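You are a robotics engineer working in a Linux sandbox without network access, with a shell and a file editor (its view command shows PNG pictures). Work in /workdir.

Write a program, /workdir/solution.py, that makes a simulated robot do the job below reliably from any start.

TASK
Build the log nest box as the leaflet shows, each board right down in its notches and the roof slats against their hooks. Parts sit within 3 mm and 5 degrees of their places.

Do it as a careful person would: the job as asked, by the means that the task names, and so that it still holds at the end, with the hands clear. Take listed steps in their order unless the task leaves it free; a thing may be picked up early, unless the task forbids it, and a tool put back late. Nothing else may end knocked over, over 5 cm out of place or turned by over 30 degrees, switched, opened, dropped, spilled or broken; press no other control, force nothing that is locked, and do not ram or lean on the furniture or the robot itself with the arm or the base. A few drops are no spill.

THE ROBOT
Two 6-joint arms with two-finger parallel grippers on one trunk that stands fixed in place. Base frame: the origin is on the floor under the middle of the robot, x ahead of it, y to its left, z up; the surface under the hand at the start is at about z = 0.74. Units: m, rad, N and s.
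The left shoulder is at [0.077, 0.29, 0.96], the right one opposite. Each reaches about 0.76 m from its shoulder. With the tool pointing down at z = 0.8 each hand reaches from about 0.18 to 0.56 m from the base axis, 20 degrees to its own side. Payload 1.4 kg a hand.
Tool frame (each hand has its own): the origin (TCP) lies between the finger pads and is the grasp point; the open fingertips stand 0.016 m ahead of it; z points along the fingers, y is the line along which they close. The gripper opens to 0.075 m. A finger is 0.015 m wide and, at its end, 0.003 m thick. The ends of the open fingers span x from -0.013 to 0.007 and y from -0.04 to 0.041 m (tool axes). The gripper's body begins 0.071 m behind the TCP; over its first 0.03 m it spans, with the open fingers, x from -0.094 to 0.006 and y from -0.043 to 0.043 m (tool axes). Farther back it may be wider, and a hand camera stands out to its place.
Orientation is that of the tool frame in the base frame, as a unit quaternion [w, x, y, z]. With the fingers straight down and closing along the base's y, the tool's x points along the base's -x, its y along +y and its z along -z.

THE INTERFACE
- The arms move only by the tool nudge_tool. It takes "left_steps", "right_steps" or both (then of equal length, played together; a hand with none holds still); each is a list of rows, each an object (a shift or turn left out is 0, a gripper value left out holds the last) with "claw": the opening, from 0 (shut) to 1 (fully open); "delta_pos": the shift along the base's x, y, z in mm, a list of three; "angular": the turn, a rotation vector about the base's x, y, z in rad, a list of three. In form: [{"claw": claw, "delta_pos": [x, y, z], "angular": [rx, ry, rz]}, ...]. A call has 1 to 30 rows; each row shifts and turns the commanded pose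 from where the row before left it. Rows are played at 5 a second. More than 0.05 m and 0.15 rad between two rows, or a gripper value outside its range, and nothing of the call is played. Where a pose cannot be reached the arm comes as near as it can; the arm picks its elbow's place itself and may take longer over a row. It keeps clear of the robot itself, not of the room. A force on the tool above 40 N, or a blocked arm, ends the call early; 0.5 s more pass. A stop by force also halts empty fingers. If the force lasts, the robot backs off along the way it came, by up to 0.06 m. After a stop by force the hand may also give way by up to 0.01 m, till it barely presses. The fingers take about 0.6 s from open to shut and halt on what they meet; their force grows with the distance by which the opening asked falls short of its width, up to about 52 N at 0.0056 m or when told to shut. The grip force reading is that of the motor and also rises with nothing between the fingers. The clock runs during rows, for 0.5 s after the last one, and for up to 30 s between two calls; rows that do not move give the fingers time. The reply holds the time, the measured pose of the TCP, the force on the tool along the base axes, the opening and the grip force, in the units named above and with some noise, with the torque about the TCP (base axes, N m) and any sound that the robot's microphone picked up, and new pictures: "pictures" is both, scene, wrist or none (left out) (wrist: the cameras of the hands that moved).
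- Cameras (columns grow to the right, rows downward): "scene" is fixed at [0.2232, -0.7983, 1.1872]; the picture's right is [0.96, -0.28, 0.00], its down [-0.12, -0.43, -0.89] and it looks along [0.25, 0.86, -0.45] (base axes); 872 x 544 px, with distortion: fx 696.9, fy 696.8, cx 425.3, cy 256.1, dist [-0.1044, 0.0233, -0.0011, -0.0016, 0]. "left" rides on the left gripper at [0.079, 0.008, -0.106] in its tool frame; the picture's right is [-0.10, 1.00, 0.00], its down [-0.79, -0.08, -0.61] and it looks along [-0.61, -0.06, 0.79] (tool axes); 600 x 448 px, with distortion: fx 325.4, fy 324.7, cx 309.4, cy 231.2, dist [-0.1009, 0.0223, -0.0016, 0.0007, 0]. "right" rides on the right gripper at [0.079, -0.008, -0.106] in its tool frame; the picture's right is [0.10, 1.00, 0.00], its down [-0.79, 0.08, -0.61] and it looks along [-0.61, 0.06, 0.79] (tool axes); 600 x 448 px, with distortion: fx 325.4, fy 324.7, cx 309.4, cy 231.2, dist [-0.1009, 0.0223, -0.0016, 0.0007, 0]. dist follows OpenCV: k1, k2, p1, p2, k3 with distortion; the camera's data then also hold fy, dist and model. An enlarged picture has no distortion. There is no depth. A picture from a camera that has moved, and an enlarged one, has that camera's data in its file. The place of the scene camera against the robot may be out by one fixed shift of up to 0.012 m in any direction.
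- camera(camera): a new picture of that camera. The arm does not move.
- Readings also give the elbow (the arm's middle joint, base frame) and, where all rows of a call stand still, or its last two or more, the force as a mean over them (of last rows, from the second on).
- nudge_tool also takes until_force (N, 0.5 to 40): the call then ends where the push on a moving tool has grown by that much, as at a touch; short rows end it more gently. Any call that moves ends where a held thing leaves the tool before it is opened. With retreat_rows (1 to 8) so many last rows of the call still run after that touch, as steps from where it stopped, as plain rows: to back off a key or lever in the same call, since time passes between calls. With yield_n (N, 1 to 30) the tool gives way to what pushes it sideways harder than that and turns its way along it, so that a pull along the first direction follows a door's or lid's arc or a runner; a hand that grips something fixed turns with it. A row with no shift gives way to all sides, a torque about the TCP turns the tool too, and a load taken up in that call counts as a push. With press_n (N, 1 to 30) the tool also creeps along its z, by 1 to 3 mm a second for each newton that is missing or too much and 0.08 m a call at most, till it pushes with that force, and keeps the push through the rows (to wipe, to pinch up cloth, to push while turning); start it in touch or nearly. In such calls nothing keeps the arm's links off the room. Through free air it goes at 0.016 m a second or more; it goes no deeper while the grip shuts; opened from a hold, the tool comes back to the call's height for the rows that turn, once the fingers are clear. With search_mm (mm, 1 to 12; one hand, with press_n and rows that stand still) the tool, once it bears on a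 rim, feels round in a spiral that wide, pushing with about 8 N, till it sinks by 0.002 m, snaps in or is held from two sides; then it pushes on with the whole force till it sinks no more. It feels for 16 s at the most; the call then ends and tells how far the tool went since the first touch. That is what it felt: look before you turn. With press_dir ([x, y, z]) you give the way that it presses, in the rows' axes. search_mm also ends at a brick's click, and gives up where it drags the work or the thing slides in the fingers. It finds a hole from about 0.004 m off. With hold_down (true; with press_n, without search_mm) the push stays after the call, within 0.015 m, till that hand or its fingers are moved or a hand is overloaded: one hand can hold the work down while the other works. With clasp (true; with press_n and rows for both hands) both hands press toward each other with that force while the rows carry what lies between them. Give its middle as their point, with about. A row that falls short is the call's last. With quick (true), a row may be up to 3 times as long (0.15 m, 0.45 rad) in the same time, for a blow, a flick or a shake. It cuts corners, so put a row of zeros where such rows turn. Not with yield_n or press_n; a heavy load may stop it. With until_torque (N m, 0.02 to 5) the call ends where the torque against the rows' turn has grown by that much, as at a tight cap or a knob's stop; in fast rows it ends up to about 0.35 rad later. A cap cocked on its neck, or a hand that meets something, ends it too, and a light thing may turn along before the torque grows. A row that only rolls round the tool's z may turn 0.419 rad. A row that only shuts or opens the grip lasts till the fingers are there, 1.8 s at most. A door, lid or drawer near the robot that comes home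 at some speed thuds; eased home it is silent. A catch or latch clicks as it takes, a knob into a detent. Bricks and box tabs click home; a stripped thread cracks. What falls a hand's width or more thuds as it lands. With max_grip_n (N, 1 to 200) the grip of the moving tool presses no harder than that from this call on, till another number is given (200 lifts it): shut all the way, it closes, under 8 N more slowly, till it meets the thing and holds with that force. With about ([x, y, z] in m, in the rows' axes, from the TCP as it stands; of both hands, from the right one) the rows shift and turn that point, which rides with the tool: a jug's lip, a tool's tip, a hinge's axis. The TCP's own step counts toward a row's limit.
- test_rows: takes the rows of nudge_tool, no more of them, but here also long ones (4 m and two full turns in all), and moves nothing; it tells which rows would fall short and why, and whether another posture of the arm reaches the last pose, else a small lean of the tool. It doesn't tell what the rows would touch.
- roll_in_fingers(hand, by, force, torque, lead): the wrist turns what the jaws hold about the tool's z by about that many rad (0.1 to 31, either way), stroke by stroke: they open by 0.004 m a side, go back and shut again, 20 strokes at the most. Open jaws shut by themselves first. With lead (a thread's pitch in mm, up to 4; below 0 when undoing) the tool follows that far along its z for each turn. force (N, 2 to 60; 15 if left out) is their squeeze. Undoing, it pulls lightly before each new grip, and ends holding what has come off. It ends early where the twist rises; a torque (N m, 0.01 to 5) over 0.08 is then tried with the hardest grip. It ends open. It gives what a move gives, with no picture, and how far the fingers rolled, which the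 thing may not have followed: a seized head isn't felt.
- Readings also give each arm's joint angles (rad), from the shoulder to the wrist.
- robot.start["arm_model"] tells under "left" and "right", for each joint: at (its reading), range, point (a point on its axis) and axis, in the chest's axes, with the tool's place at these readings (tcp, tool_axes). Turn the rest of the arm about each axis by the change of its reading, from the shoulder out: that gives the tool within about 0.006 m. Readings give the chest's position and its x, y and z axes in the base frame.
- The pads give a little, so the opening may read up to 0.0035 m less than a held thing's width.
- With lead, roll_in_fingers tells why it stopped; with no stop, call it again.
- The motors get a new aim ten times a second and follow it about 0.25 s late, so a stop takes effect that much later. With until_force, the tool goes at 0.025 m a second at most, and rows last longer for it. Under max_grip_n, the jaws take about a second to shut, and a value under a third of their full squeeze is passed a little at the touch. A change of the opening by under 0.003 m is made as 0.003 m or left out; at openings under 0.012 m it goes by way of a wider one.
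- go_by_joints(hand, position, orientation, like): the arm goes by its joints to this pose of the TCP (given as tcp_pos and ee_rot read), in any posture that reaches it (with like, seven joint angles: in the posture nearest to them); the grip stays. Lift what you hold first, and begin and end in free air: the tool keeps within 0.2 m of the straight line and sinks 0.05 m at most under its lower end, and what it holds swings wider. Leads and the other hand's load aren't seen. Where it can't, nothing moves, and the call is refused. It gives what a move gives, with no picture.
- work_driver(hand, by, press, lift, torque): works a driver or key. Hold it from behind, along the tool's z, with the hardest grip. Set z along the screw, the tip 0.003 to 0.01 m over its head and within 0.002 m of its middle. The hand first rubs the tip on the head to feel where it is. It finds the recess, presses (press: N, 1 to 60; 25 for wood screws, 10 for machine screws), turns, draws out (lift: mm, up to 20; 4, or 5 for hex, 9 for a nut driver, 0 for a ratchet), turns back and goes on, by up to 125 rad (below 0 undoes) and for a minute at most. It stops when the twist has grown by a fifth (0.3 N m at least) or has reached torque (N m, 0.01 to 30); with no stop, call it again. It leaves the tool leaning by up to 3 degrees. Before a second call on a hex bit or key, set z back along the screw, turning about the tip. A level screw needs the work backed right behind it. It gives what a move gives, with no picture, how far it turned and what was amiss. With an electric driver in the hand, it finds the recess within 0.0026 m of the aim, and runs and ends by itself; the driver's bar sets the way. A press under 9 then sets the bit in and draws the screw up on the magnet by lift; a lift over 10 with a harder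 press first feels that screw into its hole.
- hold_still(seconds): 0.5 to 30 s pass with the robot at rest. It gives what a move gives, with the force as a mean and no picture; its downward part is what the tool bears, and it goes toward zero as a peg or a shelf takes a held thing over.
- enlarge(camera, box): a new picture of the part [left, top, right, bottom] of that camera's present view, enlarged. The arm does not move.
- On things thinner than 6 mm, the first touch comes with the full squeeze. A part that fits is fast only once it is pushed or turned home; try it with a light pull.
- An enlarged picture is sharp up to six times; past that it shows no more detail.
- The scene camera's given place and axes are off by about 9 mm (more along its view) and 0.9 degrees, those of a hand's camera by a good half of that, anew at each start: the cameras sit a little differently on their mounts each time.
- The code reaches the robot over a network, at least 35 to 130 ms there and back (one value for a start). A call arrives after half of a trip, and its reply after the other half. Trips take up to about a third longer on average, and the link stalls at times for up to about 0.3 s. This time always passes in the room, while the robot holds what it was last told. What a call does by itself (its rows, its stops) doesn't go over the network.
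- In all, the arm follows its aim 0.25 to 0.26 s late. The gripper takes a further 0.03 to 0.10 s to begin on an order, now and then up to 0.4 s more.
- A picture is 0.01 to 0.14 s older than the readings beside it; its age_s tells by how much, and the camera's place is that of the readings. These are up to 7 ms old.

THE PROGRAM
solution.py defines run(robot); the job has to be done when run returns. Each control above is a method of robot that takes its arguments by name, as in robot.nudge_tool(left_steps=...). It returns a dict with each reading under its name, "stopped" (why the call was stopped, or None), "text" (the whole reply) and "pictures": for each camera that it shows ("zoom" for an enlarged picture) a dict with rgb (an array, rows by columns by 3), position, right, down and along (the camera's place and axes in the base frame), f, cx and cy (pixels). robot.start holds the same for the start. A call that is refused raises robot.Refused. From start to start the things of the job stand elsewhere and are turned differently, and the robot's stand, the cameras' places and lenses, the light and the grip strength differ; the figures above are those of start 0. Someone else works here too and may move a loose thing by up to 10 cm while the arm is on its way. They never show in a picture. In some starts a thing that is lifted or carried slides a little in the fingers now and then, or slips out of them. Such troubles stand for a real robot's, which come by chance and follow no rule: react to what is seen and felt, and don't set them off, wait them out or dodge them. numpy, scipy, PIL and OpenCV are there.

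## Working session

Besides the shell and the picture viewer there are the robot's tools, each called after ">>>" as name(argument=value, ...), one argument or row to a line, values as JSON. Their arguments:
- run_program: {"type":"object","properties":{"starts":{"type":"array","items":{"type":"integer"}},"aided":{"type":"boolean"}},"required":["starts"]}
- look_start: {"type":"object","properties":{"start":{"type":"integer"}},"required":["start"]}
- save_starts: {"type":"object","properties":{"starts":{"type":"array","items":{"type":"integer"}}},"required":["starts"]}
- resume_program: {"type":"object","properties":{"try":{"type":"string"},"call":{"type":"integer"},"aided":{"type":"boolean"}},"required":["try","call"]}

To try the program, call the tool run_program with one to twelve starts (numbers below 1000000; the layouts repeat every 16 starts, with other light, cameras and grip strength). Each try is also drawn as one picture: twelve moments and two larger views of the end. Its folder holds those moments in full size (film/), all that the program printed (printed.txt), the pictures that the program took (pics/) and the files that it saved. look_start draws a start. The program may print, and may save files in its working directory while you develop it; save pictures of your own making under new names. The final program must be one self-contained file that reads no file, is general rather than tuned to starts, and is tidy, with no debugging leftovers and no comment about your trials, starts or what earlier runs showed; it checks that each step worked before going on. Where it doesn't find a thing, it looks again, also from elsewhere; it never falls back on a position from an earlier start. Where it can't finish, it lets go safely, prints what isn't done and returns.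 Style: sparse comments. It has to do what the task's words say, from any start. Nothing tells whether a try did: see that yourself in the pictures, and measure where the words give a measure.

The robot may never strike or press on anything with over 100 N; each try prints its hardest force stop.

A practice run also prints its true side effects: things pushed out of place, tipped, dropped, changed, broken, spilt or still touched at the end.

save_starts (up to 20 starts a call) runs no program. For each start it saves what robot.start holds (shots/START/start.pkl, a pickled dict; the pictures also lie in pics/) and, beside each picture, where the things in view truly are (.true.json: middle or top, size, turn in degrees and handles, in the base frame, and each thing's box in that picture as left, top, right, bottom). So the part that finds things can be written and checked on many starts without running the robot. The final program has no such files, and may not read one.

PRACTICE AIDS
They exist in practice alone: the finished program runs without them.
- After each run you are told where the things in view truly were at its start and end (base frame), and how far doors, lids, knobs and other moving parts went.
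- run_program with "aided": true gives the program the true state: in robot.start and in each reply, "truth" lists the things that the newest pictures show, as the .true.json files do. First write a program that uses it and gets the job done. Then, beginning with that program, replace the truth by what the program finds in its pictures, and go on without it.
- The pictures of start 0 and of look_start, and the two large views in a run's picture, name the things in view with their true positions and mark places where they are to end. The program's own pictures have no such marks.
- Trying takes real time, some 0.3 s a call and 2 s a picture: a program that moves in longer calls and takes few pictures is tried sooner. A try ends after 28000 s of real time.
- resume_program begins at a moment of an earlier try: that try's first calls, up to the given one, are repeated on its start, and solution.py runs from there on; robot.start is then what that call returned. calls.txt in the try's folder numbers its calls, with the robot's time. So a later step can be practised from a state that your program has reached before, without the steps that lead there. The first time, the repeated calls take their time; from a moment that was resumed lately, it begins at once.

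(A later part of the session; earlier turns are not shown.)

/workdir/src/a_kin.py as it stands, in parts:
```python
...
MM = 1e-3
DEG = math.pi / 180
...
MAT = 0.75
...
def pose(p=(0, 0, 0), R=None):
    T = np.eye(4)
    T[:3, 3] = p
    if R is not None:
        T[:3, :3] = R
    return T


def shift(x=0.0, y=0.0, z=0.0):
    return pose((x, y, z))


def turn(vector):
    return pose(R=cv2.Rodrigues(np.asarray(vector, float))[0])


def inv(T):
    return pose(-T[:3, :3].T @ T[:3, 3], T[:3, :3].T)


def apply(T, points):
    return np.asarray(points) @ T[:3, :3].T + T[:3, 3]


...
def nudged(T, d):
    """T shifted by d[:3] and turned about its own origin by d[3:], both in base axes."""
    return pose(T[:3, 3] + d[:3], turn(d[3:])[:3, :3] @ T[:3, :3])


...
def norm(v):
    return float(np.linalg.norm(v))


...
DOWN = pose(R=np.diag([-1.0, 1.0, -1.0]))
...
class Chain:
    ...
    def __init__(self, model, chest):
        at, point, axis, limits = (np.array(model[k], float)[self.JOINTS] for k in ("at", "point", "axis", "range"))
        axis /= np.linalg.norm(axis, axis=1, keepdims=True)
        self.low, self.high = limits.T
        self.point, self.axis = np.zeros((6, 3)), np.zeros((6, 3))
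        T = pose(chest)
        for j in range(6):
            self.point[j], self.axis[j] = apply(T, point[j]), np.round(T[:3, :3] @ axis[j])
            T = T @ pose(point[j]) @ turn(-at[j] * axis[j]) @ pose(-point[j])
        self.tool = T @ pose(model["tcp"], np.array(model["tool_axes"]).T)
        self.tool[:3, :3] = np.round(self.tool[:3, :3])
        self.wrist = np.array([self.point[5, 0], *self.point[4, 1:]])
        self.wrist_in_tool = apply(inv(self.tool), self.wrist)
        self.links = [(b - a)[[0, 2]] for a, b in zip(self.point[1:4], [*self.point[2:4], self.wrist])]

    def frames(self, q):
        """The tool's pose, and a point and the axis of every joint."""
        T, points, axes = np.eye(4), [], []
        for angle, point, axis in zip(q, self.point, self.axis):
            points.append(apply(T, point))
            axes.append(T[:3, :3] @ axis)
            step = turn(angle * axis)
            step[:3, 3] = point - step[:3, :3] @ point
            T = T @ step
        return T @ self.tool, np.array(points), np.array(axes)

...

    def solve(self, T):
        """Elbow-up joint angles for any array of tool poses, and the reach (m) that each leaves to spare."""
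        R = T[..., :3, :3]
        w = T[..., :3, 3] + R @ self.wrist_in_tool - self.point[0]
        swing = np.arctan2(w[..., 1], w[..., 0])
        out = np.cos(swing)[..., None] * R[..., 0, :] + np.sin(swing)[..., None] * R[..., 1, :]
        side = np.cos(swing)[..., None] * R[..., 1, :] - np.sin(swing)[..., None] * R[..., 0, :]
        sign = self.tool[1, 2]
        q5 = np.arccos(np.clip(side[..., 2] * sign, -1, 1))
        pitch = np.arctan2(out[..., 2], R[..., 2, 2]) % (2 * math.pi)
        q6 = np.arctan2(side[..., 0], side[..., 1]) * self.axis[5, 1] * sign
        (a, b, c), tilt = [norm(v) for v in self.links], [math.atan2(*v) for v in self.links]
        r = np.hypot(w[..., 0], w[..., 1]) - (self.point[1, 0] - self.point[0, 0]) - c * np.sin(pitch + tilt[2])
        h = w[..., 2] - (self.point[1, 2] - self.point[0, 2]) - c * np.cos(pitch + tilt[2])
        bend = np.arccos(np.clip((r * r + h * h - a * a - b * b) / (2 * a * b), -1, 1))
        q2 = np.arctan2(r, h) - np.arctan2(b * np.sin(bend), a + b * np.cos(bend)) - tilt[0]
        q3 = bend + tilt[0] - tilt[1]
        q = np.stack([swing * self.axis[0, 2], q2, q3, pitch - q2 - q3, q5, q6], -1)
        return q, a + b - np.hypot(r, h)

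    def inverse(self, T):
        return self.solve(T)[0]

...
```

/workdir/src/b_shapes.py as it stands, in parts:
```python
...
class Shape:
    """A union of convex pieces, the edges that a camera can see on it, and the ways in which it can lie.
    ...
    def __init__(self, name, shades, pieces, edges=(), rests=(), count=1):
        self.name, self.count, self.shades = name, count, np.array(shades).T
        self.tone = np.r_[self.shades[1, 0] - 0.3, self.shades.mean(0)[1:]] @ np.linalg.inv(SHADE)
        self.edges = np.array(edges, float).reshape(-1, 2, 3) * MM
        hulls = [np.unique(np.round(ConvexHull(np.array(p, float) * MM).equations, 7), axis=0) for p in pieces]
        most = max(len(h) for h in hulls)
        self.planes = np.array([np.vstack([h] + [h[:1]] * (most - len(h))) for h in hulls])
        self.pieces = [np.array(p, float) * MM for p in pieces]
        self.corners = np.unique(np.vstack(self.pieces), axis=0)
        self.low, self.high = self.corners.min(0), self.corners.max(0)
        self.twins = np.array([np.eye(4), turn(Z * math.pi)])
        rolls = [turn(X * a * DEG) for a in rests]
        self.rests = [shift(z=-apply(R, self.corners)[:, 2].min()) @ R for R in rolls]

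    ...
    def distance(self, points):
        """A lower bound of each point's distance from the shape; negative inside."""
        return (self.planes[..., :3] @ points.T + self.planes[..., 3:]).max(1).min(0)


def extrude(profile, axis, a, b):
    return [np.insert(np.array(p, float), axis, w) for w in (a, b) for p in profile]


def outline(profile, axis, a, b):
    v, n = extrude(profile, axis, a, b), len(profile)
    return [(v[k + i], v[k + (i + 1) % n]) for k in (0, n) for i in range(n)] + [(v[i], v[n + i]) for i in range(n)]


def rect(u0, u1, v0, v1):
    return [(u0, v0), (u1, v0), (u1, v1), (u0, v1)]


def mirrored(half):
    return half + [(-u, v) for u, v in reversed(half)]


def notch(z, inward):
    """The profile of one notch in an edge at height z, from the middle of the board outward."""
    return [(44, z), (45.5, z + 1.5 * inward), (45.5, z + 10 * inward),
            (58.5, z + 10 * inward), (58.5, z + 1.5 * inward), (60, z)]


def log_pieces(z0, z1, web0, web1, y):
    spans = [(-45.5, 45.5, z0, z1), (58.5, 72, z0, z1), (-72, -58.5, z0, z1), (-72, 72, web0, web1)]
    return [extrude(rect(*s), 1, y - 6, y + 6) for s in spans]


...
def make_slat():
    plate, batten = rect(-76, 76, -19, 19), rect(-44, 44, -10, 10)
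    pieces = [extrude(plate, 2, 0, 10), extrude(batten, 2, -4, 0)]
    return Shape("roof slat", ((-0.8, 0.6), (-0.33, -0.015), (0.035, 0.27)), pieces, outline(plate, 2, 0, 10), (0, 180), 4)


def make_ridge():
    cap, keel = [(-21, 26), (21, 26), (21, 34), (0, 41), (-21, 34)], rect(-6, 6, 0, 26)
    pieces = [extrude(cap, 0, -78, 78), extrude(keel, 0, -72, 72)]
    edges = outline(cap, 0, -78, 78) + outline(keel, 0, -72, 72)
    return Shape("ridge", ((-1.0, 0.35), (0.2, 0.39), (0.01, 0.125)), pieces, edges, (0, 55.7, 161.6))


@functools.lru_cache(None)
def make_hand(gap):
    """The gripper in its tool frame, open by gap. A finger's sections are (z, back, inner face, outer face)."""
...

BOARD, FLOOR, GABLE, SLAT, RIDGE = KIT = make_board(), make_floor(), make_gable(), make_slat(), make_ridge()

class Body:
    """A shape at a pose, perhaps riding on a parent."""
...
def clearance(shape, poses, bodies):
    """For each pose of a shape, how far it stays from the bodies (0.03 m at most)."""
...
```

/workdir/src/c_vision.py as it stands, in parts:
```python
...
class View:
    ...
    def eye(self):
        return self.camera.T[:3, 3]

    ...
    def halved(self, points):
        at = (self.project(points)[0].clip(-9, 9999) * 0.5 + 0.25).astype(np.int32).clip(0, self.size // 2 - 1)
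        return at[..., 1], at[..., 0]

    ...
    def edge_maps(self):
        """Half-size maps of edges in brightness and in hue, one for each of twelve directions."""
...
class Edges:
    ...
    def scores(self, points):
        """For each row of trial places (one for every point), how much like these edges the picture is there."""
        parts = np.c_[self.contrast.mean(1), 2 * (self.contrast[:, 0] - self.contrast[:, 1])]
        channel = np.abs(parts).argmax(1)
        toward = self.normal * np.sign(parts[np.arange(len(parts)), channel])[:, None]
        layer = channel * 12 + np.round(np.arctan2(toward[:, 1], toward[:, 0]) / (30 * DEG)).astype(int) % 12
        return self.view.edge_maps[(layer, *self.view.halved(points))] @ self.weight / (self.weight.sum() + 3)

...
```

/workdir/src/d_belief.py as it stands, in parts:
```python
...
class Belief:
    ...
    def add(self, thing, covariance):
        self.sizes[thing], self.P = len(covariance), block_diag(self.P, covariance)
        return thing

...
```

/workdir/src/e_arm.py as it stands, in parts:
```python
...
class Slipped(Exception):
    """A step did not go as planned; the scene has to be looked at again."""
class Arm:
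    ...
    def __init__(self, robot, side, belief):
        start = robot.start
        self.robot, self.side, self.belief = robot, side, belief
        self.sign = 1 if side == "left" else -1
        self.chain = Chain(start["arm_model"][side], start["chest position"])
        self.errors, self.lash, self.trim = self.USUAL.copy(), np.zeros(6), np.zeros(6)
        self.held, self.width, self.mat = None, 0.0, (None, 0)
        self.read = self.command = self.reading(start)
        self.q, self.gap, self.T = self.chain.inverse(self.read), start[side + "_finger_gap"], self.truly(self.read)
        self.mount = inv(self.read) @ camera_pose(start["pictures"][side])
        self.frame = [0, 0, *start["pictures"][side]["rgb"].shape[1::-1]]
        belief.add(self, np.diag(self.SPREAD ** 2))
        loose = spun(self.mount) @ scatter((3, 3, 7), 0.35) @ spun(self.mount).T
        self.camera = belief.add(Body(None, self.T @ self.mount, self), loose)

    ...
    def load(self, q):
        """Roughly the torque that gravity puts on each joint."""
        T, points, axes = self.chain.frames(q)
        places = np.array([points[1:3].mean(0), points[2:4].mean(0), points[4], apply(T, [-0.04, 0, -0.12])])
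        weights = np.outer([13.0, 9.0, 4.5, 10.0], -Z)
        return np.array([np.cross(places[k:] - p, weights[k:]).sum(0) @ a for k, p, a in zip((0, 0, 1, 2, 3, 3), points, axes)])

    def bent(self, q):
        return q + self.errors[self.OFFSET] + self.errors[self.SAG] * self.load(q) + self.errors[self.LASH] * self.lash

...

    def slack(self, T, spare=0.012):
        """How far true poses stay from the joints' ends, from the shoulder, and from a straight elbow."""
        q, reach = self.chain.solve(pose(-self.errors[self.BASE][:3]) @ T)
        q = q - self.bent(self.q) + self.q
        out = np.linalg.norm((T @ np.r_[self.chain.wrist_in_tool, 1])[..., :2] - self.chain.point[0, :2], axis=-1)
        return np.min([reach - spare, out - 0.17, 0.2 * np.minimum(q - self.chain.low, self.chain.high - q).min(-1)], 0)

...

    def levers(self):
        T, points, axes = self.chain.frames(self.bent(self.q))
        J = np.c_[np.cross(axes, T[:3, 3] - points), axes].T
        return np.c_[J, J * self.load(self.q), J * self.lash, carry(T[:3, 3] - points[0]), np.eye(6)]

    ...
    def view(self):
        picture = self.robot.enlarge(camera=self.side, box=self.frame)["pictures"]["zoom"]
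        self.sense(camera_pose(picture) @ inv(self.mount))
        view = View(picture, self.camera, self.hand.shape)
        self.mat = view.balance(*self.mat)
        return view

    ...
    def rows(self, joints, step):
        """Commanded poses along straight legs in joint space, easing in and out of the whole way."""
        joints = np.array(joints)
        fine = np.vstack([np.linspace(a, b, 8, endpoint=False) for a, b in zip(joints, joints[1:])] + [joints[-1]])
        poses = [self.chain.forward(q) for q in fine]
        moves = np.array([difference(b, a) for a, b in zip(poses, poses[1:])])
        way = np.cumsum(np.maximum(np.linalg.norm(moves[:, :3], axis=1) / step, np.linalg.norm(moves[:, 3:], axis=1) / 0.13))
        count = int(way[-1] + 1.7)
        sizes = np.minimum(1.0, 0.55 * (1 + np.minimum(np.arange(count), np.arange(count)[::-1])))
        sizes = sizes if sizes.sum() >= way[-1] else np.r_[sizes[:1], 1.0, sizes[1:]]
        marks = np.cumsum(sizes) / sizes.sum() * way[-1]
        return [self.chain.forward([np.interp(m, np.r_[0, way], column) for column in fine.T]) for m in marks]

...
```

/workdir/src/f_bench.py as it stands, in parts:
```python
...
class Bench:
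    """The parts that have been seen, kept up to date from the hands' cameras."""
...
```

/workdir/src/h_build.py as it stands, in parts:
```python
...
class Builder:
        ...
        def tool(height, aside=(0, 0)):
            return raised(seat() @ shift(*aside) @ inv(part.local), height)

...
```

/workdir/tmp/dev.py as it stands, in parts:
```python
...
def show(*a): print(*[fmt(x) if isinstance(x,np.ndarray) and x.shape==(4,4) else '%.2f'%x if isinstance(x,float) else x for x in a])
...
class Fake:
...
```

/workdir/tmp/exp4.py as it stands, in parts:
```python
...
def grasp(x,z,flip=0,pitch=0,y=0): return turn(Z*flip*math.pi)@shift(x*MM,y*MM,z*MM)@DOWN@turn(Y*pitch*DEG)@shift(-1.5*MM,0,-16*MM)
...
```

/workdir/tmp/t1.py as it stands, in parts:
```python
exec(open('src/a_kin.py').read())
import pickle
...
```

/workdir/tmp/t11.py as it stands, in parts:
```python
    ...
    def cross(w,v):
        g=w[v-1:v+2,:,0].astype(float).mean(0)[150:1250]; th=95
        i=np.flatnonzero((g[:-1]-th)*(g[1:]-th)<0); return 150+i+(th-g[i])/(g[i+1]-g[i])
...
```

```bash
cd /workdir && cp -r src tmp/src_019 && python - <<'EOF'
import re
def sub(f,a,b,n=1):
    s=open(f).read(); assert s.count(a)>=1,(f,a); open(f,'w').write(s.replace(a,b) if n==0 else s.replace(a,b,n))
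def cut(f,a,b,new):
    s=open(f).read(); i=s.index(a); j=s.index(b,i); open(f,'w').write(s[:i]+new+s[j:])
f='src/a_kin.py'
cut(f,'    def frames(self, q):','    def solve(self, T):','''    def stages(self, q):
        q = np.asarray(q)[..., None, None]
        steps = np.eye(4) + np.sin(q) * self.twists + (1 - np.cos(q)) * (self.twists @ self.twists)
        return np.array(list(itertools.accumulate(np.moveaxis(steps, -3, 0), np.matmul)))

    def forward(self, q):
        """The tool's pose for any array of joint angles."""
        return self.stages(q)[-1] @ self.tool

    def frames(self, q):
        """The tool's pose, and a point and the axis of every joint."""
        stages = self.stages(q)
        points, axes = np.einsum("jab,kjb->kja", stages[:, :3, :3], [self.point, self.axis])
        return stages[-1] @ self.tool, points + stages[:, :3, 3], axes

''')
sub(f,'''        self.tool = T @ pose(model["tcp"]''','''        self.twists = np.array([pose(np.cross(p, a), np.cross(np.eye(3), a)) for p, a in zip(self.point, self.axis)])
        self.twists[:, 3, 3] = 0
        self.tool = T @ pose(model["tcp"]''')
f='src/b_shapes.py'
cut(f,'def notch(z, inward):','def log_pieces','''def notch(z, inward, depth=10):
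    """The profile of one notch in an edge at height z, from the middle of the board outward."""
    return [(44, z), (45.5, z + 1.5 * inward), (45.5, z + depth * inward),
            (58.5, z + depth * inward), (58.5, z + 1.5 * inward), (60, z)]


''')
cut(f,'def make_ridge():','@functools.lru_cache','''def make_ridge():
    cap, keel = [(-21, 24.6), (21, 24.6), (21, 33.2), (0, 40.6), (-21, 33.2)], mirrored(notch(0, 1, 8) + [(72, 0), (72, 24.6)])
    pieces = [extrude(cap, 0, -78, 78)] + log_pieces(0, 24.6, 8, 24.6, 0)
    edges = outline(cap, 0, -78, 78) + outline(keel, 1, -6, 6)
    return Shape("ridge", ((-1.0, 0.35), (0.2, 0.39), (0.01, 0.125)), pieces, edges, (0, 58.6, 160.6))


''')
sub(f,'rect(-44, 44, -10, 10)','rect(-43.5, 43.5, -11, 11)')
sub(f,'''BOARD, FLOOR, GABLE, SLAT, RIDGE = KIT''','''def make_solid(name, *boxes):
    return Shape(name, make_hand(75).shades.T, [extrude(rect(*box[:4]), 2, *box[4:]) for box in boxes])


LIMB = make_solid("limb", (-38, 38, -38, 38, -38, 38))
TRUNK = make_solid("trunk", (-200, 160, -480, 480, 600, 868), (0, 118, 240, 360, 868, 1000), (0, 118, -360, -240, 868, 1000))
BOARD, FLOOR, GABLE, SLAT, RIDGE = KIT''')
sub(f,'''        self.edges = np.array(edges''','''        self.edges = np.array(edges''')
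f='src/e_arm.py'
cut(f,'    def slack(self, T, spare=0.012):','    def levers(self):','''    def joints_for(self, T):
        """Roughly the joint readings at any array of true poses, and the reach that each leaves to spare."""
        q, reach = self.chain.solve(pose(-self.errors[self.BASE][:3]) @ T)
        return q - self.bent(self.q) + self.q, reach

    def slack(self, T, spare=0.012):
        """How far true poses stay from the joints' ends, from the shoulder, and from a straight elbow."""
        q, reach = self.joints_for(T)
        out = np.linalg.norm((T @ np.r_[self.chain.wrist_in_tool, 1])[..., :2] - self.chain.point[0, :2], axis=-1)
        return np.min([reach - spare, out - 0.17, 0.2 * np.minimum(q - self.chain.low, self.chain.high - q).min(-1)], 0)

    def reluctance(self, T):
        """A cost for tool poses like those at which something has gone wrong before."""
        gaps = [np.linalg.norm((T - bad)[..., :3, :] * [4, 4, 4, 70], axis=(-2, -1)) for bad in self.setbacks]
        return sum(5 * np.exp(-gap ** 2 / 2) for gap in gaps)

    @property
    def hand(self):
        return Body(make_hand(round(self.gap / MM)), self.T)

    def bodies(self, T):
        """The hand and the forearm with the tool at T."""
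        return [Body(self.hand.shape, T)] + [Body(LIMB, pose(p)) for p in self.chain.forearm(T[None])[:, 0]]

''')
sub(f,'self.held, self.width, self.mat = None, 0.0, (None, 0)','self.held, self.width, self.mat, self.setbacks = None, 0.0, (None, 0), []')
sub(f,'''        poses = [self.chain.forward(q) for q in fine]
''','''        poses = self.chain.forward(fine)
''')
sub(f,'''        return [self.chain.forward([np.interp(m, np.r_[0, way], column) for column in fine.T]) for m in marks]''','''        return self.chain.forward(np.transpose([np.interp(marks, np.r_[0, way], column) for column in fine.T]))''')
f='src/c_vision.py'
sub(f,'''        layer = channel * 12 + np.round(np.arctan2(toward[:, 1], toward[:, 0]) / (30 * DEG)).astype(int) % 12
        return self.view.edge_maps[(layer, *self.view.halved(points))] @ self.weight / (self.weight.sum() + 3)''',
'''        direction, at = np.round(np.arctan2(toward[:, 1], toward[:, 0]) / (30 * DEG)).astype(int), self.view.halved(points)
        same, opposite = (self.view.edge_maps[(channel * 12 + (direction + k) % 12, *at)] for k in (0, 6))
        return np.maximum(same, 0.6 * self.open * opposite) @ self.weight / (self.weight.sum() + 3)''')
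EOF
cat > src/g_plan.py <<'EOF'


# ---------------------------------------------------------------- the house, and ways to take hold of its parts

Slot = collections.namedtuple("Slot", "shape local stage spare", defaults=[0.0])
Grasp = collections.namedtuple("Grasp", "tool width opening cost")
Hold = collections.namedtuple("Hold", "arm grasp twin")

LEANS = {0: 0.1, -10: 0.0, -20: 0.1, -30: 0.4, -38: 0.9, 10: 0.5, 20: 1.0, 30: 1.6}
HOVER, HANDOVER, HOPELESS = 0.045, 6.0, 40.0


def make_slots():
    """Where the parts belong on the floor, in the leaflet's order."""
    slots = []
    for k in range(5):
        board = shift(y=52 * MM, z=(34.8 + 20 * k) * MM)
        slots += [Slot(BOARD, turn(Z * (90 * (k + 1) + side) * DEG) @ board, k) for side in (0, 180)]
    slots += [Slot(GABLE, shift(y=side * MM, z=115 * MM), 5) for side in (52, -52)]
    for stage, up, spare in ((6, 19, 1.5), (7, 57, 7)):
        slat = shift(72 * MM, 0, 132 * MM) @ turn(Y * 35 * DEG) @ shift(-up * MM) @ turn(Z * 90 * DEG)
        slots += [Slot(SLAT, turn(Z * side * DEG) @ slat, stage, spare * MM) for side in (0, 180)]
    return slots + [Slot(RIDGE, shift(z=159.8 * MM) @ turn(Z * 90 * DEG), 8)]


def make_grasps(width, places, margins, rolls=(0,), yaws=(0,), leans=LEANS, cost=0.0, rank=0.2):
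    """Grasps with the fingertips at (x, y, z) mm, in a part's axes rolled about its length, at various leans of the hand."""
    tip = shift(-1.5 * MM, 0, -16 * MM)
    return [Grasp(turn(X * roll * DEG) @ pose(np.array(place) * MM) @ turn(Z * yaw * DEG) @ DOWN @ turn(Y * lean * DEG) @ tip,
                  width * MM, min(width + margin, 75) * MM, cost + LEANS[lean] + rank * k + (margins[0] - margin) * 0.08)
            for (k, place), margin, roll, yaw, lean in itertools.product(enumerate(places), margins, rolls, yaws, leans)]


def make_pickups():
    """Grasps that are good only for lifting a part, however it lies, and passing it to the other hand."""
    pick, both = functools.partial(make_grasps, cost=0.5, rank=0), (0, 180)
    ears = [(x, y, -3) for y in (17, -21) for x in (65.25, -65.25)]
    return {
        FLOOR: [],
        BOARD: (pick(39.5, [(x, 0, -4) for x in (36, -36, 65, -65)], (18, 10), [-90]) + pick(12, [(66, 0, 2), (-66, 0, 2)], (22,))
                + pick(13.5, ears[:2], (9,), [-90], [90], (0, 10, 20, 30), 1.5)
                + pick(13.5, ears[2:], (9,), [-90], [90], (-20, -30, -38), 1.5)),
        GABLE: (pick(62.8, [(9, -31.4, -4), (-9, -31.4, -4)], (12,), [-90], both) + pick(12, [(60, 0, 12), (-60, 0, 12)], (22,))),
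        SLAT: pick(38, [(62, 0, -8), (-62, 0, -8)], (18, 9), [180]) + pick(38, [(62, 0, -1.5), (-62, 0, -1.5)], (18, 9)),
        RIDGE: (pick(12.5, [(x, -31, 9) for x in (62, -62, 40, -40)], (16,), [-90], both)
                + pick(12, [(36, 0, -16), (-36, 0, -16)], (20,), [180]) + pick(42, [(64, 0, 23.5), (-64, 0, 23.5)], (18, 9))),
    }


SLOTS = make_slots()
GRASPS = {
    FLOOR: make_grasps(12, [(x, y, 17.5) for x in (-15, 10) for y in (52, -52)], (20,)),
    BOARD: make_grasps(12, [(-15, 0, -3), (0, 0, -3), (-30, 0, -3), (15, 0, -3)], (22,)),
    GABLE: make_grasps(12, [(-27, 0, 20), (24, 0, 20), (-38, 0, 16)], (22,)),
    SLAT: make_grasps(38, [(-15, 0, -1.5), (0, 0, -1.5), (-32, 0, -1.5), (15, 0, -1.5)], (18, 9)),
    RIDGE: make_grasps(42, [(-15, 0, 23.5), (0, 0, 23.5), (-32, 0, 23.5), (20, 0, 23.5)], (18, 9)),
}
PICKUPS = {shape: GRASPS[shape] + more for shape, more in make_pickups().items()}


def tool_poses(shape, T, grasps):
    """The tool's pose for every twin pose of a part and every grasp."""
    return T[..., None, None, :, :] @ shape.twins[:, None] @ np.array([g.tool for g in grasps])


def raised(T, height):
    """Tool poses backed off as nearly upward as the fingers can slide along what lies between them."""
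    away = Z - T[..., :3, 1] * T[..., 2:3, 1]
    T = T.copy()
    T[..., :3, 3] += height * away / (np.linalg.norm(away, axis=-1, keepdims=True) + 1e-9)
    return T


def backed(T, way):
    return T @ shift(z=-way)


def lowest(shape, poses):
    return (poses[..., 2, :3] @ shape.corners.T).min(-1) + poses[..., 2, 3]


def room_for(arm, hand, tools, obstacles):
    """How far the hand and the forearm stay from the obstacles at each of these poses."""
    room, forearm = clearance(hand, tools, obstacles), arm.chain.forearm(tools)
    for body in obstacles:
        points = apply(inv(body.T), forearm.reshape(-1, 3))
        room = np.minimum(room, body.shape.distance(points).reshape(forearm.shape[:2]).min(0) - 0.04)
    # The robot guards its trunk by its readings, not by where the hand truly is.
    return np.minimum(room, clearance(hand, arm.chain.forward(arm.joints_for(tools)[0]), [Body(TRUNK, np.eye(4))]))


def reach_costs(arm, shape, T, table=GRASPS, least=0.003):
    """What each grasp on a part at T costs this arm, for all that its reach says."""
    tools = tool_poses(shape, T, table[shape])
    slack = np.minimum(arm.slack(tools), arm.slack(raised(tools, HOVER)) + 0.002)
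    cost = np.array([g.cost for g in table[shape]]) + 40 * np.maximum(0.025 - slack, 0) + arm.reluctance(tools)
    return np.where((slack > least) & (tools[..., 2, 2] < -0.5), cost, np.inf)


def grasp_costs(arm, shape, T, obstacles, table=GRASPS):
    """The same, with the room around the hand counted in."""
    costs, tools = reach_costs(arm, shape, T, table), tool_poses(shape, T, table[shape])
    openings = np.array([g.opening for g in table[shape]])
    for gap in set(openings):
        hand, which = make_hand(round(gap / MM)), np.isfinite(costs) & (openings == gap)
        if which.any():
            way = np.concatenate([raised(tools[which], h) for h in (0, 0.02, HOVER)])
            room = room_for(arm, hand, way, obstacles).reshape(3, -1).min(0)
            floats = lowest(hand, tools[which]) > min(lowest(shape, T), MAT) - 0.002
            leaflet = lowest(hand, turn(Y * 63 * DEG) @ shift(-0.57, 0, -MAT) @ tools[which])
            extra = 120 * np.maximum(0.012 - room, 0) + 30 * np.maximum(-leaflet, 0)
            costs[which] += np.where((room > 0.003) & floats, extra, np.inf)
    return costs


def transfer_costs(picks, places):
    """The cost of bringing each part to each slot, from each arm's costs by grasp at both ends."""
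    direct = [(a[:, None, :b.shape[-1]] + b[..., None, :, :]).min(-1) for a, b in zip(picks, places)]
    passed = [a.min(-1)[:, None] + b.min(-1)[..., None, :] + HANDOVER for a, b in zip(picks, places[::-1])]
    return np.minimum(np.min(direct + passed, 0), HOPELESS)


def site_costs(arms, sites, parts):
    """How awkward the building would be with the floor at each of these sites."""
    total = np.zeros(len(sites))
    for shape in (BOARD, GABLE, SLAT, RIDGE):
        some = [p for p in parts if p.shape is shape]
        if not some:
            continue
        slots = sites[:, None] @ np.array([s.local for s in SLOTS if s.shape is shape])
        picks = [np.array([grasp_costs(arm, shape, p.T, [], PICKUPS).min(0) for p in some]) for arm in arms]
        chunks = np.array_split(slots, 1 + len(slots) // 40)
        places = [np.concatenate([reach_costs(arm, shape, c, least=0.008).min(-2) for c in chunks]) for arm in arms]
        total += [c[linear_sum_assignment(c)].sum() for c in transfer_costs(picks, places)]
        total += HOPELESS * np.isinf(np.min(places, (0, 3))).sum(1)
        for part in some:
            points = apply(part.T, np.outer((-0.05, 0, 0.05), X))[None] - sites[:, None, :3, 3]
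            room = np.linalg.norm(np.maximum(np.abs(points @ sites[:, :3, :2]) - FLOOR.high[:2], 0), axis=2).min(1)
            total += 8 * (np.maximum((0.045 if shape is BOARD else 0.075) - room, 0) / 0.025) ** 2
    return total


def find_meeting(giver, taker, shape, local, wishes, obstacles):
    """Where one hand can pass a part that it holds at `local` to the other: the cost, its pose there, and the new hold."""
    grasps, costs = GRASPS[shape], np.tile(wishes, (len(shape.twins), 1))
    meets, usable = tool_poses(shape, local, grasps), np.isfinite(costs)
    hand = make_hand(round(grasps[0].opening / MM))
    theirs = [Body(make_hand(round(giver.gap / MM) + 15), backed(np.eye(4), way)) for way in (0, HOVER)]
    apart = np.min([clearance(hand, backed(meets[usable], way), theirs) for way in (0, HOVER)], 0)
    costs[usable] += np.where(apart > 0.018, 200 * (0.03 - apart), np.inf)

    random = np.random.default_rng(0)
    poses = np.tile(np.eye(4), (6000, 1, 1))
    poses[:, :3, :3] = Rotation.from_quat(random.standard_normal((6000, 4))).as_matrix()
    poses[:, :3, 3] = random.uniform([0.3, -0.12, 0.92], [0.48, 0.12, 1.1], (6000, 3))
    poses = poses[giver.slack(poses) > 0.025]
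    options = []
    for twin, g in zip(*np.unravel_index(np.argsort(costs, None)[:24], costs.shape)):
        ends = [(giver, poses), (taker, poses @ meets[twin, g])]
        slack = np.min([arm.slack(backed(T, way)) for arm, T in ends for way in (0, HOVER)], 0)
        total = costs[twin, g] + 25 * np.maximum(0.07 - slack, 0) + sum(T[:, 2, 2] + 1 + arm.reluctance(T) for arm, T in ends)
        options += [(total[k], twin, g, k) for k in np.flatnonzero((slack > 0.025) & np.isfinite(total))]
    for cost, twin, g, k in sorted(options)[:150]:
        mine, yours = (np.array([T, backed(T, 2 * HOVER)]) for T in (poses[k], poses[k] @ meets[twin, g]))
        room = [room_for(giver, hand, mine, obstacles + taker.bodies(yours[0])[1:]), clearance(shape, mine @ local, obstacles),
                room_for(taker, hand, yours, obstacles + giver.bodies(mine[0])[1:])]
        if np.min(room) > 0.025 and lowest(hand, np.r_[mine, yours]).min() > MAT + 0.08:
            return cost, poses[k], Hold(taker, grasps[g], shape.twins[twin])
    return np.inf, None, None


def find_vantage(arm, spot, distance, obstacles):
    """A tool pose from which the camera looks steeply down on a spot, past the fingers, and its cost."""
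    random = np.random.default_rng(len(arm.setbacks) + arm.glances)
    angles = random.uniform([-math.pi, 0, -math.pi], [math.pi, 0.8, math.pi], (3000, 3))
    cameras = np.tile(np.eye(4), (len(angles), 1, 1))
    cameras[:, :3, :3] = Rotation.from_euler("ZYZ", angles).as_matrix() @ DOWN[:3, :3]
    cameras[:, :3, 3] = spot
    ranges = random.uniform(1, 1.5, len(angles))
    cameras[:, :3, 3] -= (distance * ranges)[:, None] * cameras[:, :3, 2]
    tools = cameras @ turn(X * -18 * DEG) @ inv(arm.camera.local)
    costs = 2 * angles[:, 1] ** 2 + 2 * (ranges - 1) + 0.15 * np.linalg.norm(arm.chain.inverse(tools) - arm.q, axis=1)
    usable = np.flatnonzero((arm.slack(tools) > 0.012) & (lowest(arm.hand.shape, tools) > MAT + 0.07))
    usable = usable[np.argsort(costs[usable])[:80]]
    usable = usable[room_for(arm, arm.hand.shape, tools[usable], obstacles) > 0.025] if len(usable) else usable
    return (costs[usable[0]], tools[usable[0]]) if len(usable) else (np.inf, None)


def find_route(arm, goal, hand, obstacles):
    """Stations on a short way to the goal that keeps the hand and what it holds clear of everything."""
    def room(poses):
        space, low = room_for(arm, hand, poses, obstacles), lowest(hand, poses)
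        if arm.held:
            carried = poses @ arm.held.local
            space = np.minimum(space, clearance(arm.held.shape, carried, obstacles))
            low = np.minimum(low, lowest(arm.held.shape, carried))
        return space, low

    def clear(i, j):
        poses = arm.chain.forward(np.linspace(joints[i], joints[j], 2 + int(lengths[i, j] * 2.5)))
        gone = np.linalg.norm((poses[:, None] - ends)[..., :2, :] @ [0.06, 0, 0, 1], axis=2)
        space, low = room(poses)
        return (np.all(space > np.minimum(0.022, (end_space - 0.002 + 0.3 * gone).min(1)))
                and np.all(low > np.minimum(MAT + 0.07, (end_low - 0.004 + 0.5 * gone).min(1))))

    ends, random = np.array([arm.T, goal]), np.random.default_rng(0)
    end_space, end_low = room(ends)
    nodes = [away(T, way) for T in ends for way in (0.03, 0.06, 0.1) for away in (raised, backed)]
    for share, lift, pull, tilt in random.uniform([-0.6, 0.02, -0.03, -0.1], [1.6, 0.2, 0.12, 0.6], (160, 4)):
        T = arm.chain.forward(np.clip([1 - share, share], 0, 1) @ arm.chain.inverse(ends))
        out = (T[:3, 3] - arm.chain.point[0]) * [1, 1, 0]
        nodes.append(nudged(T, np.r_[lift * Z - pull * out / norm(out), tilt * np.cross(out, Z) / norm(out)]))
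    nodes = np.array(nodes)
    nodes = np.concatenate([ends, nodes[arm.slack(nodes, 0.002) > 0.004]])
    nodes = nodes[room(nodes)[0] >= min(0.02, end_space.min())][:76]
    joints = arm.chain.inverse(nodes)
    lengths = 1 + np.linalg.norm((joints[:, None] - joints) * [10, 9, 8, 6, 6, 5], axis=2)
    checked = set()
    for _ in range(300):
        before = shortest_path(lengths, indices=1, return_predecessors=True)[1]
        if before[0] < 0:
            break
        path = [0]
        while path[-1] != 1:
            path.append(before[path[-1]])
        blocked = next((leg for leg in zip(path, path[1:]) if leg not in checked and (checked.add(leg) or not clear(*leg))), None)
        if blocked is None:
            return nodes[path[1:]]
        lengths[blocked] = lengths[blocked[::-1]] = np.inf
    raise Slipped(f"no clear way for the {arm.side} hand")
EOF
cat > tmp/t44.py <<'EOF'
exec(open('/workdir/tmp/dev.py').read())
d,start,calls=load('019_start0'); B=Bench(Fake(start)); L,R=B.arms
q=L.q; T,p,a=L.chain.frames(q); show(T,L.read); print(p*1000)
# own-part clearance of pickups
def dense(h): return np.vstack([np.linspace(a,b,25) for pc in h.pieces[:8] for a,b in itertools.combinations(pc,2)])
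for s in KIT:
    c=np.array([s.distance(apply(g.tool,dense(make_hand(round(g.opening/MM))))).min() for g in PICKUPS[s]])*1000
    print(s.name,len(GRASPS[s]),len(c),np.round(c[len(GRASPS[s]):]).astype(int).tolist() if s is BOARD else c.min())
for s in (BOARD,GABLE,SLAT,RIDGE):
    out=[]; t=time.time()
    for g in PICKUPS[s][len(GRASPS[s]):]:
        if g.cost%1 not in(0.5,) and abs(g.cost-1.9)>1e-6: continue
        L.gap=g.width
        c,T,h=find_meeting(L,R,s,inv(g.tool),np.array([k.cost for k in GRASPS[s]]),[])
        out.append((np.round(g.tool[:3,3]*1000).astype(int).tolist(),round(c,1)))
    print(s.name,(time.time()-t)/len(out),*out)
EOF
OMP_NUM_THREADS=1 python tmp/t44.py
```

```text
Traceback (most recent call last):
  File "/workdir/tmp/t44.py", line 1, in <module>
    exec(open('/workdir/tmp/dev.py').read())
    ~~~~^^^^^^^^^^^^^^^^^^^^^^^^^^^^^^^^^^^^
  File "<string>", line 3, in <module>
  File "/workdir/src/g_plan.py", line 58, in <module>
    PICKUPS = {shape: GRASPS[shape] + more for shape, more in make_pickups().items()}
                                                              ~~~~~~~~~~~~^^
  File "/workdir/src/g_plan.py", line 41, in make_pickups
    + pick(13.5, ears[:2], (9,), [-90], [90], (0, 10, 20, 30), 1.5)
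      ~~~~^^^^^^^^^^^^^^^^^^^^^^^^^^^^^^^^^^^^^^^^^^^^^^^^^^^^^^^^^
TypeError: make_grasps() got multiple values for argument 'cost'
```

```bash
cd /workdir && sed -i 's/(0, 10, 20, 30), 1.5)/(0, 10, 20, 30), cost=1.5)/; s/(-20, -30, -38), 1.5)/(-20, -30, -38), cost=1.5)/' src/g_plan.py && OMP_NUM_THREADS=1 python tmp/t44.py
```

```text
(309.1 128.2 972.2 | -180.0 tilt 0.7) (309.1 128.2 972.2 | -180.0 tilt 0.7)
[[  59.9   300.    918.9 ]
 [  77.19  289.89  959.8 ]
 [ 133.48  257.19 1215.63]
 [ 351.47  130.21 1212.76]
 [ 386.22  110.04 1139.2 ]
 [ 352.29  129.5  1103.46]]
wall board 32 126 [9, 9, 9, 9, 9, 9, 9, 9, 5, 5, 5, 5, 5, 5, 5, 5, 9, 9, 9, 9, 9, 9, 9, 9, 5, 5, 5, 5, 5, 5, 5, 5, 9, 9, 9, 9, 9, 9, 9, 9, 5, 5, 5, 5, 5, 5, 5, 5, 9, 9, 9, 9, 9, 9, 9, 9, 5, 5, 5, 5, 5, 5, 5, 5, 11, 11, 11, 11, 11, 11, 11, 11, 11, 11, 11, 11, 11, 11, 11, 11, 2, 2, 2, 3, 2, 2, 2, 3, 2, 4, 4, 2, 4, 4]
floor 32 32 -0.7014396716934213
gable 24 72 3.1781215523448774
roof slat 64 128 4.499999999999997
ridge 64 176 -0.20143967169342603
wall board 0.09111236035823822 ([35, 12, 0], np.float64(1.3)) ([43, 11, 0], np.float64(1.5)) ([-37, 12, 0], np.float64(3.1)) ([-29, 11, 0], inf) ([64, 12, 0], np.float64(0.9)) ([72, 11, 0], np.float64(0.8)) ([-66, 12, 0], np.float64(1.2)) ([-58, 11, 0], inf) ([65, 0, 18], np.float64(2.3)) ([73, 0, 17], np.float64(1.6)) ([-67, 0, 18], np.float64(2.3)) ([-59, 0, 17], np.float64(2.2)) ([65, 12, -24], np.float64(0.9)) ([-65, 12, -24], np.float64(1.1)) ([65, 12, 28], np.float64(1.2)) ([-65, 12, 28], np.float64(1.0))
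gable 0.07264868418375652 ([8, 12, 31], np.float64(2.7)) ([16, 11, 31], np.float64(2.7)) ([10, 12, 31], np.float64(4.8)) ([2, 11, 31], np.float64(4.3)) ([-10, 12, 31], np.float64(4.5)) ([-2, 11, 31], np.float64(4.0)) ([-8, 12, 31], np.float64(3.0)) ([-16, 11, 31], np.float64(2.9)) ([59, 0, 28], inf) ([67, 0, 27], inf) ([-61, 0, 28], inf) ([-53, 0, 27], inf)
roof slat 0.10848036408424377 ([61, 0, -8], np.float64(2.3)) ([69, 0, -7], np.float64(1.8)) ([-63, 0, -8], np.float64(2.4)) ([-55, 0, -7], np.float64(2.5)) ([61, 0, 15], inf) ([69, 0, 13], inf) ([-63, 0, 15], inf) ([-55, 0, 13], inf)
ridge 0.09024346868197124 ([61, 25, 31], np.float64(0.8)) ([69, 24, 31], np.float64(0.6)) ([63, 25, 31], np.float64(1.2)) ([55, 24, 31], inf) ([-63, 25, 31], np.float64(1.3)) ([-55, 24, 31], inf) ([-61, 25, 31], np.float64(1.2)) ([-69, 24, 31], np.float64(0.8)) ([39, 25, 31], np.float64(1.3)) ([47, 24, 31], np.float64(0.9)) ([41, 25, 31], np.float64(2.1)) ([33, 24, 31], inf) ([-41, 25, 31], np.float64(2.6)) ([-33, 24, 31], inf) ([-39, 25, 31], np.float64(1.9)) ([-47, 24, 31], np.float64(1.4)) ([35, 0, 0], np.float64(2.4)) ([43, 0, 1], np.float64(2.1)) ([-37, 0, 0], np.float64(2.5)) ([-29, 0, 1], np.float64(2.0)) ([63, 0, 40], inf) ([71, 0, 38], inf) ([-65, 0, 40], inf) ([-57, 0, 38], inf)
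```

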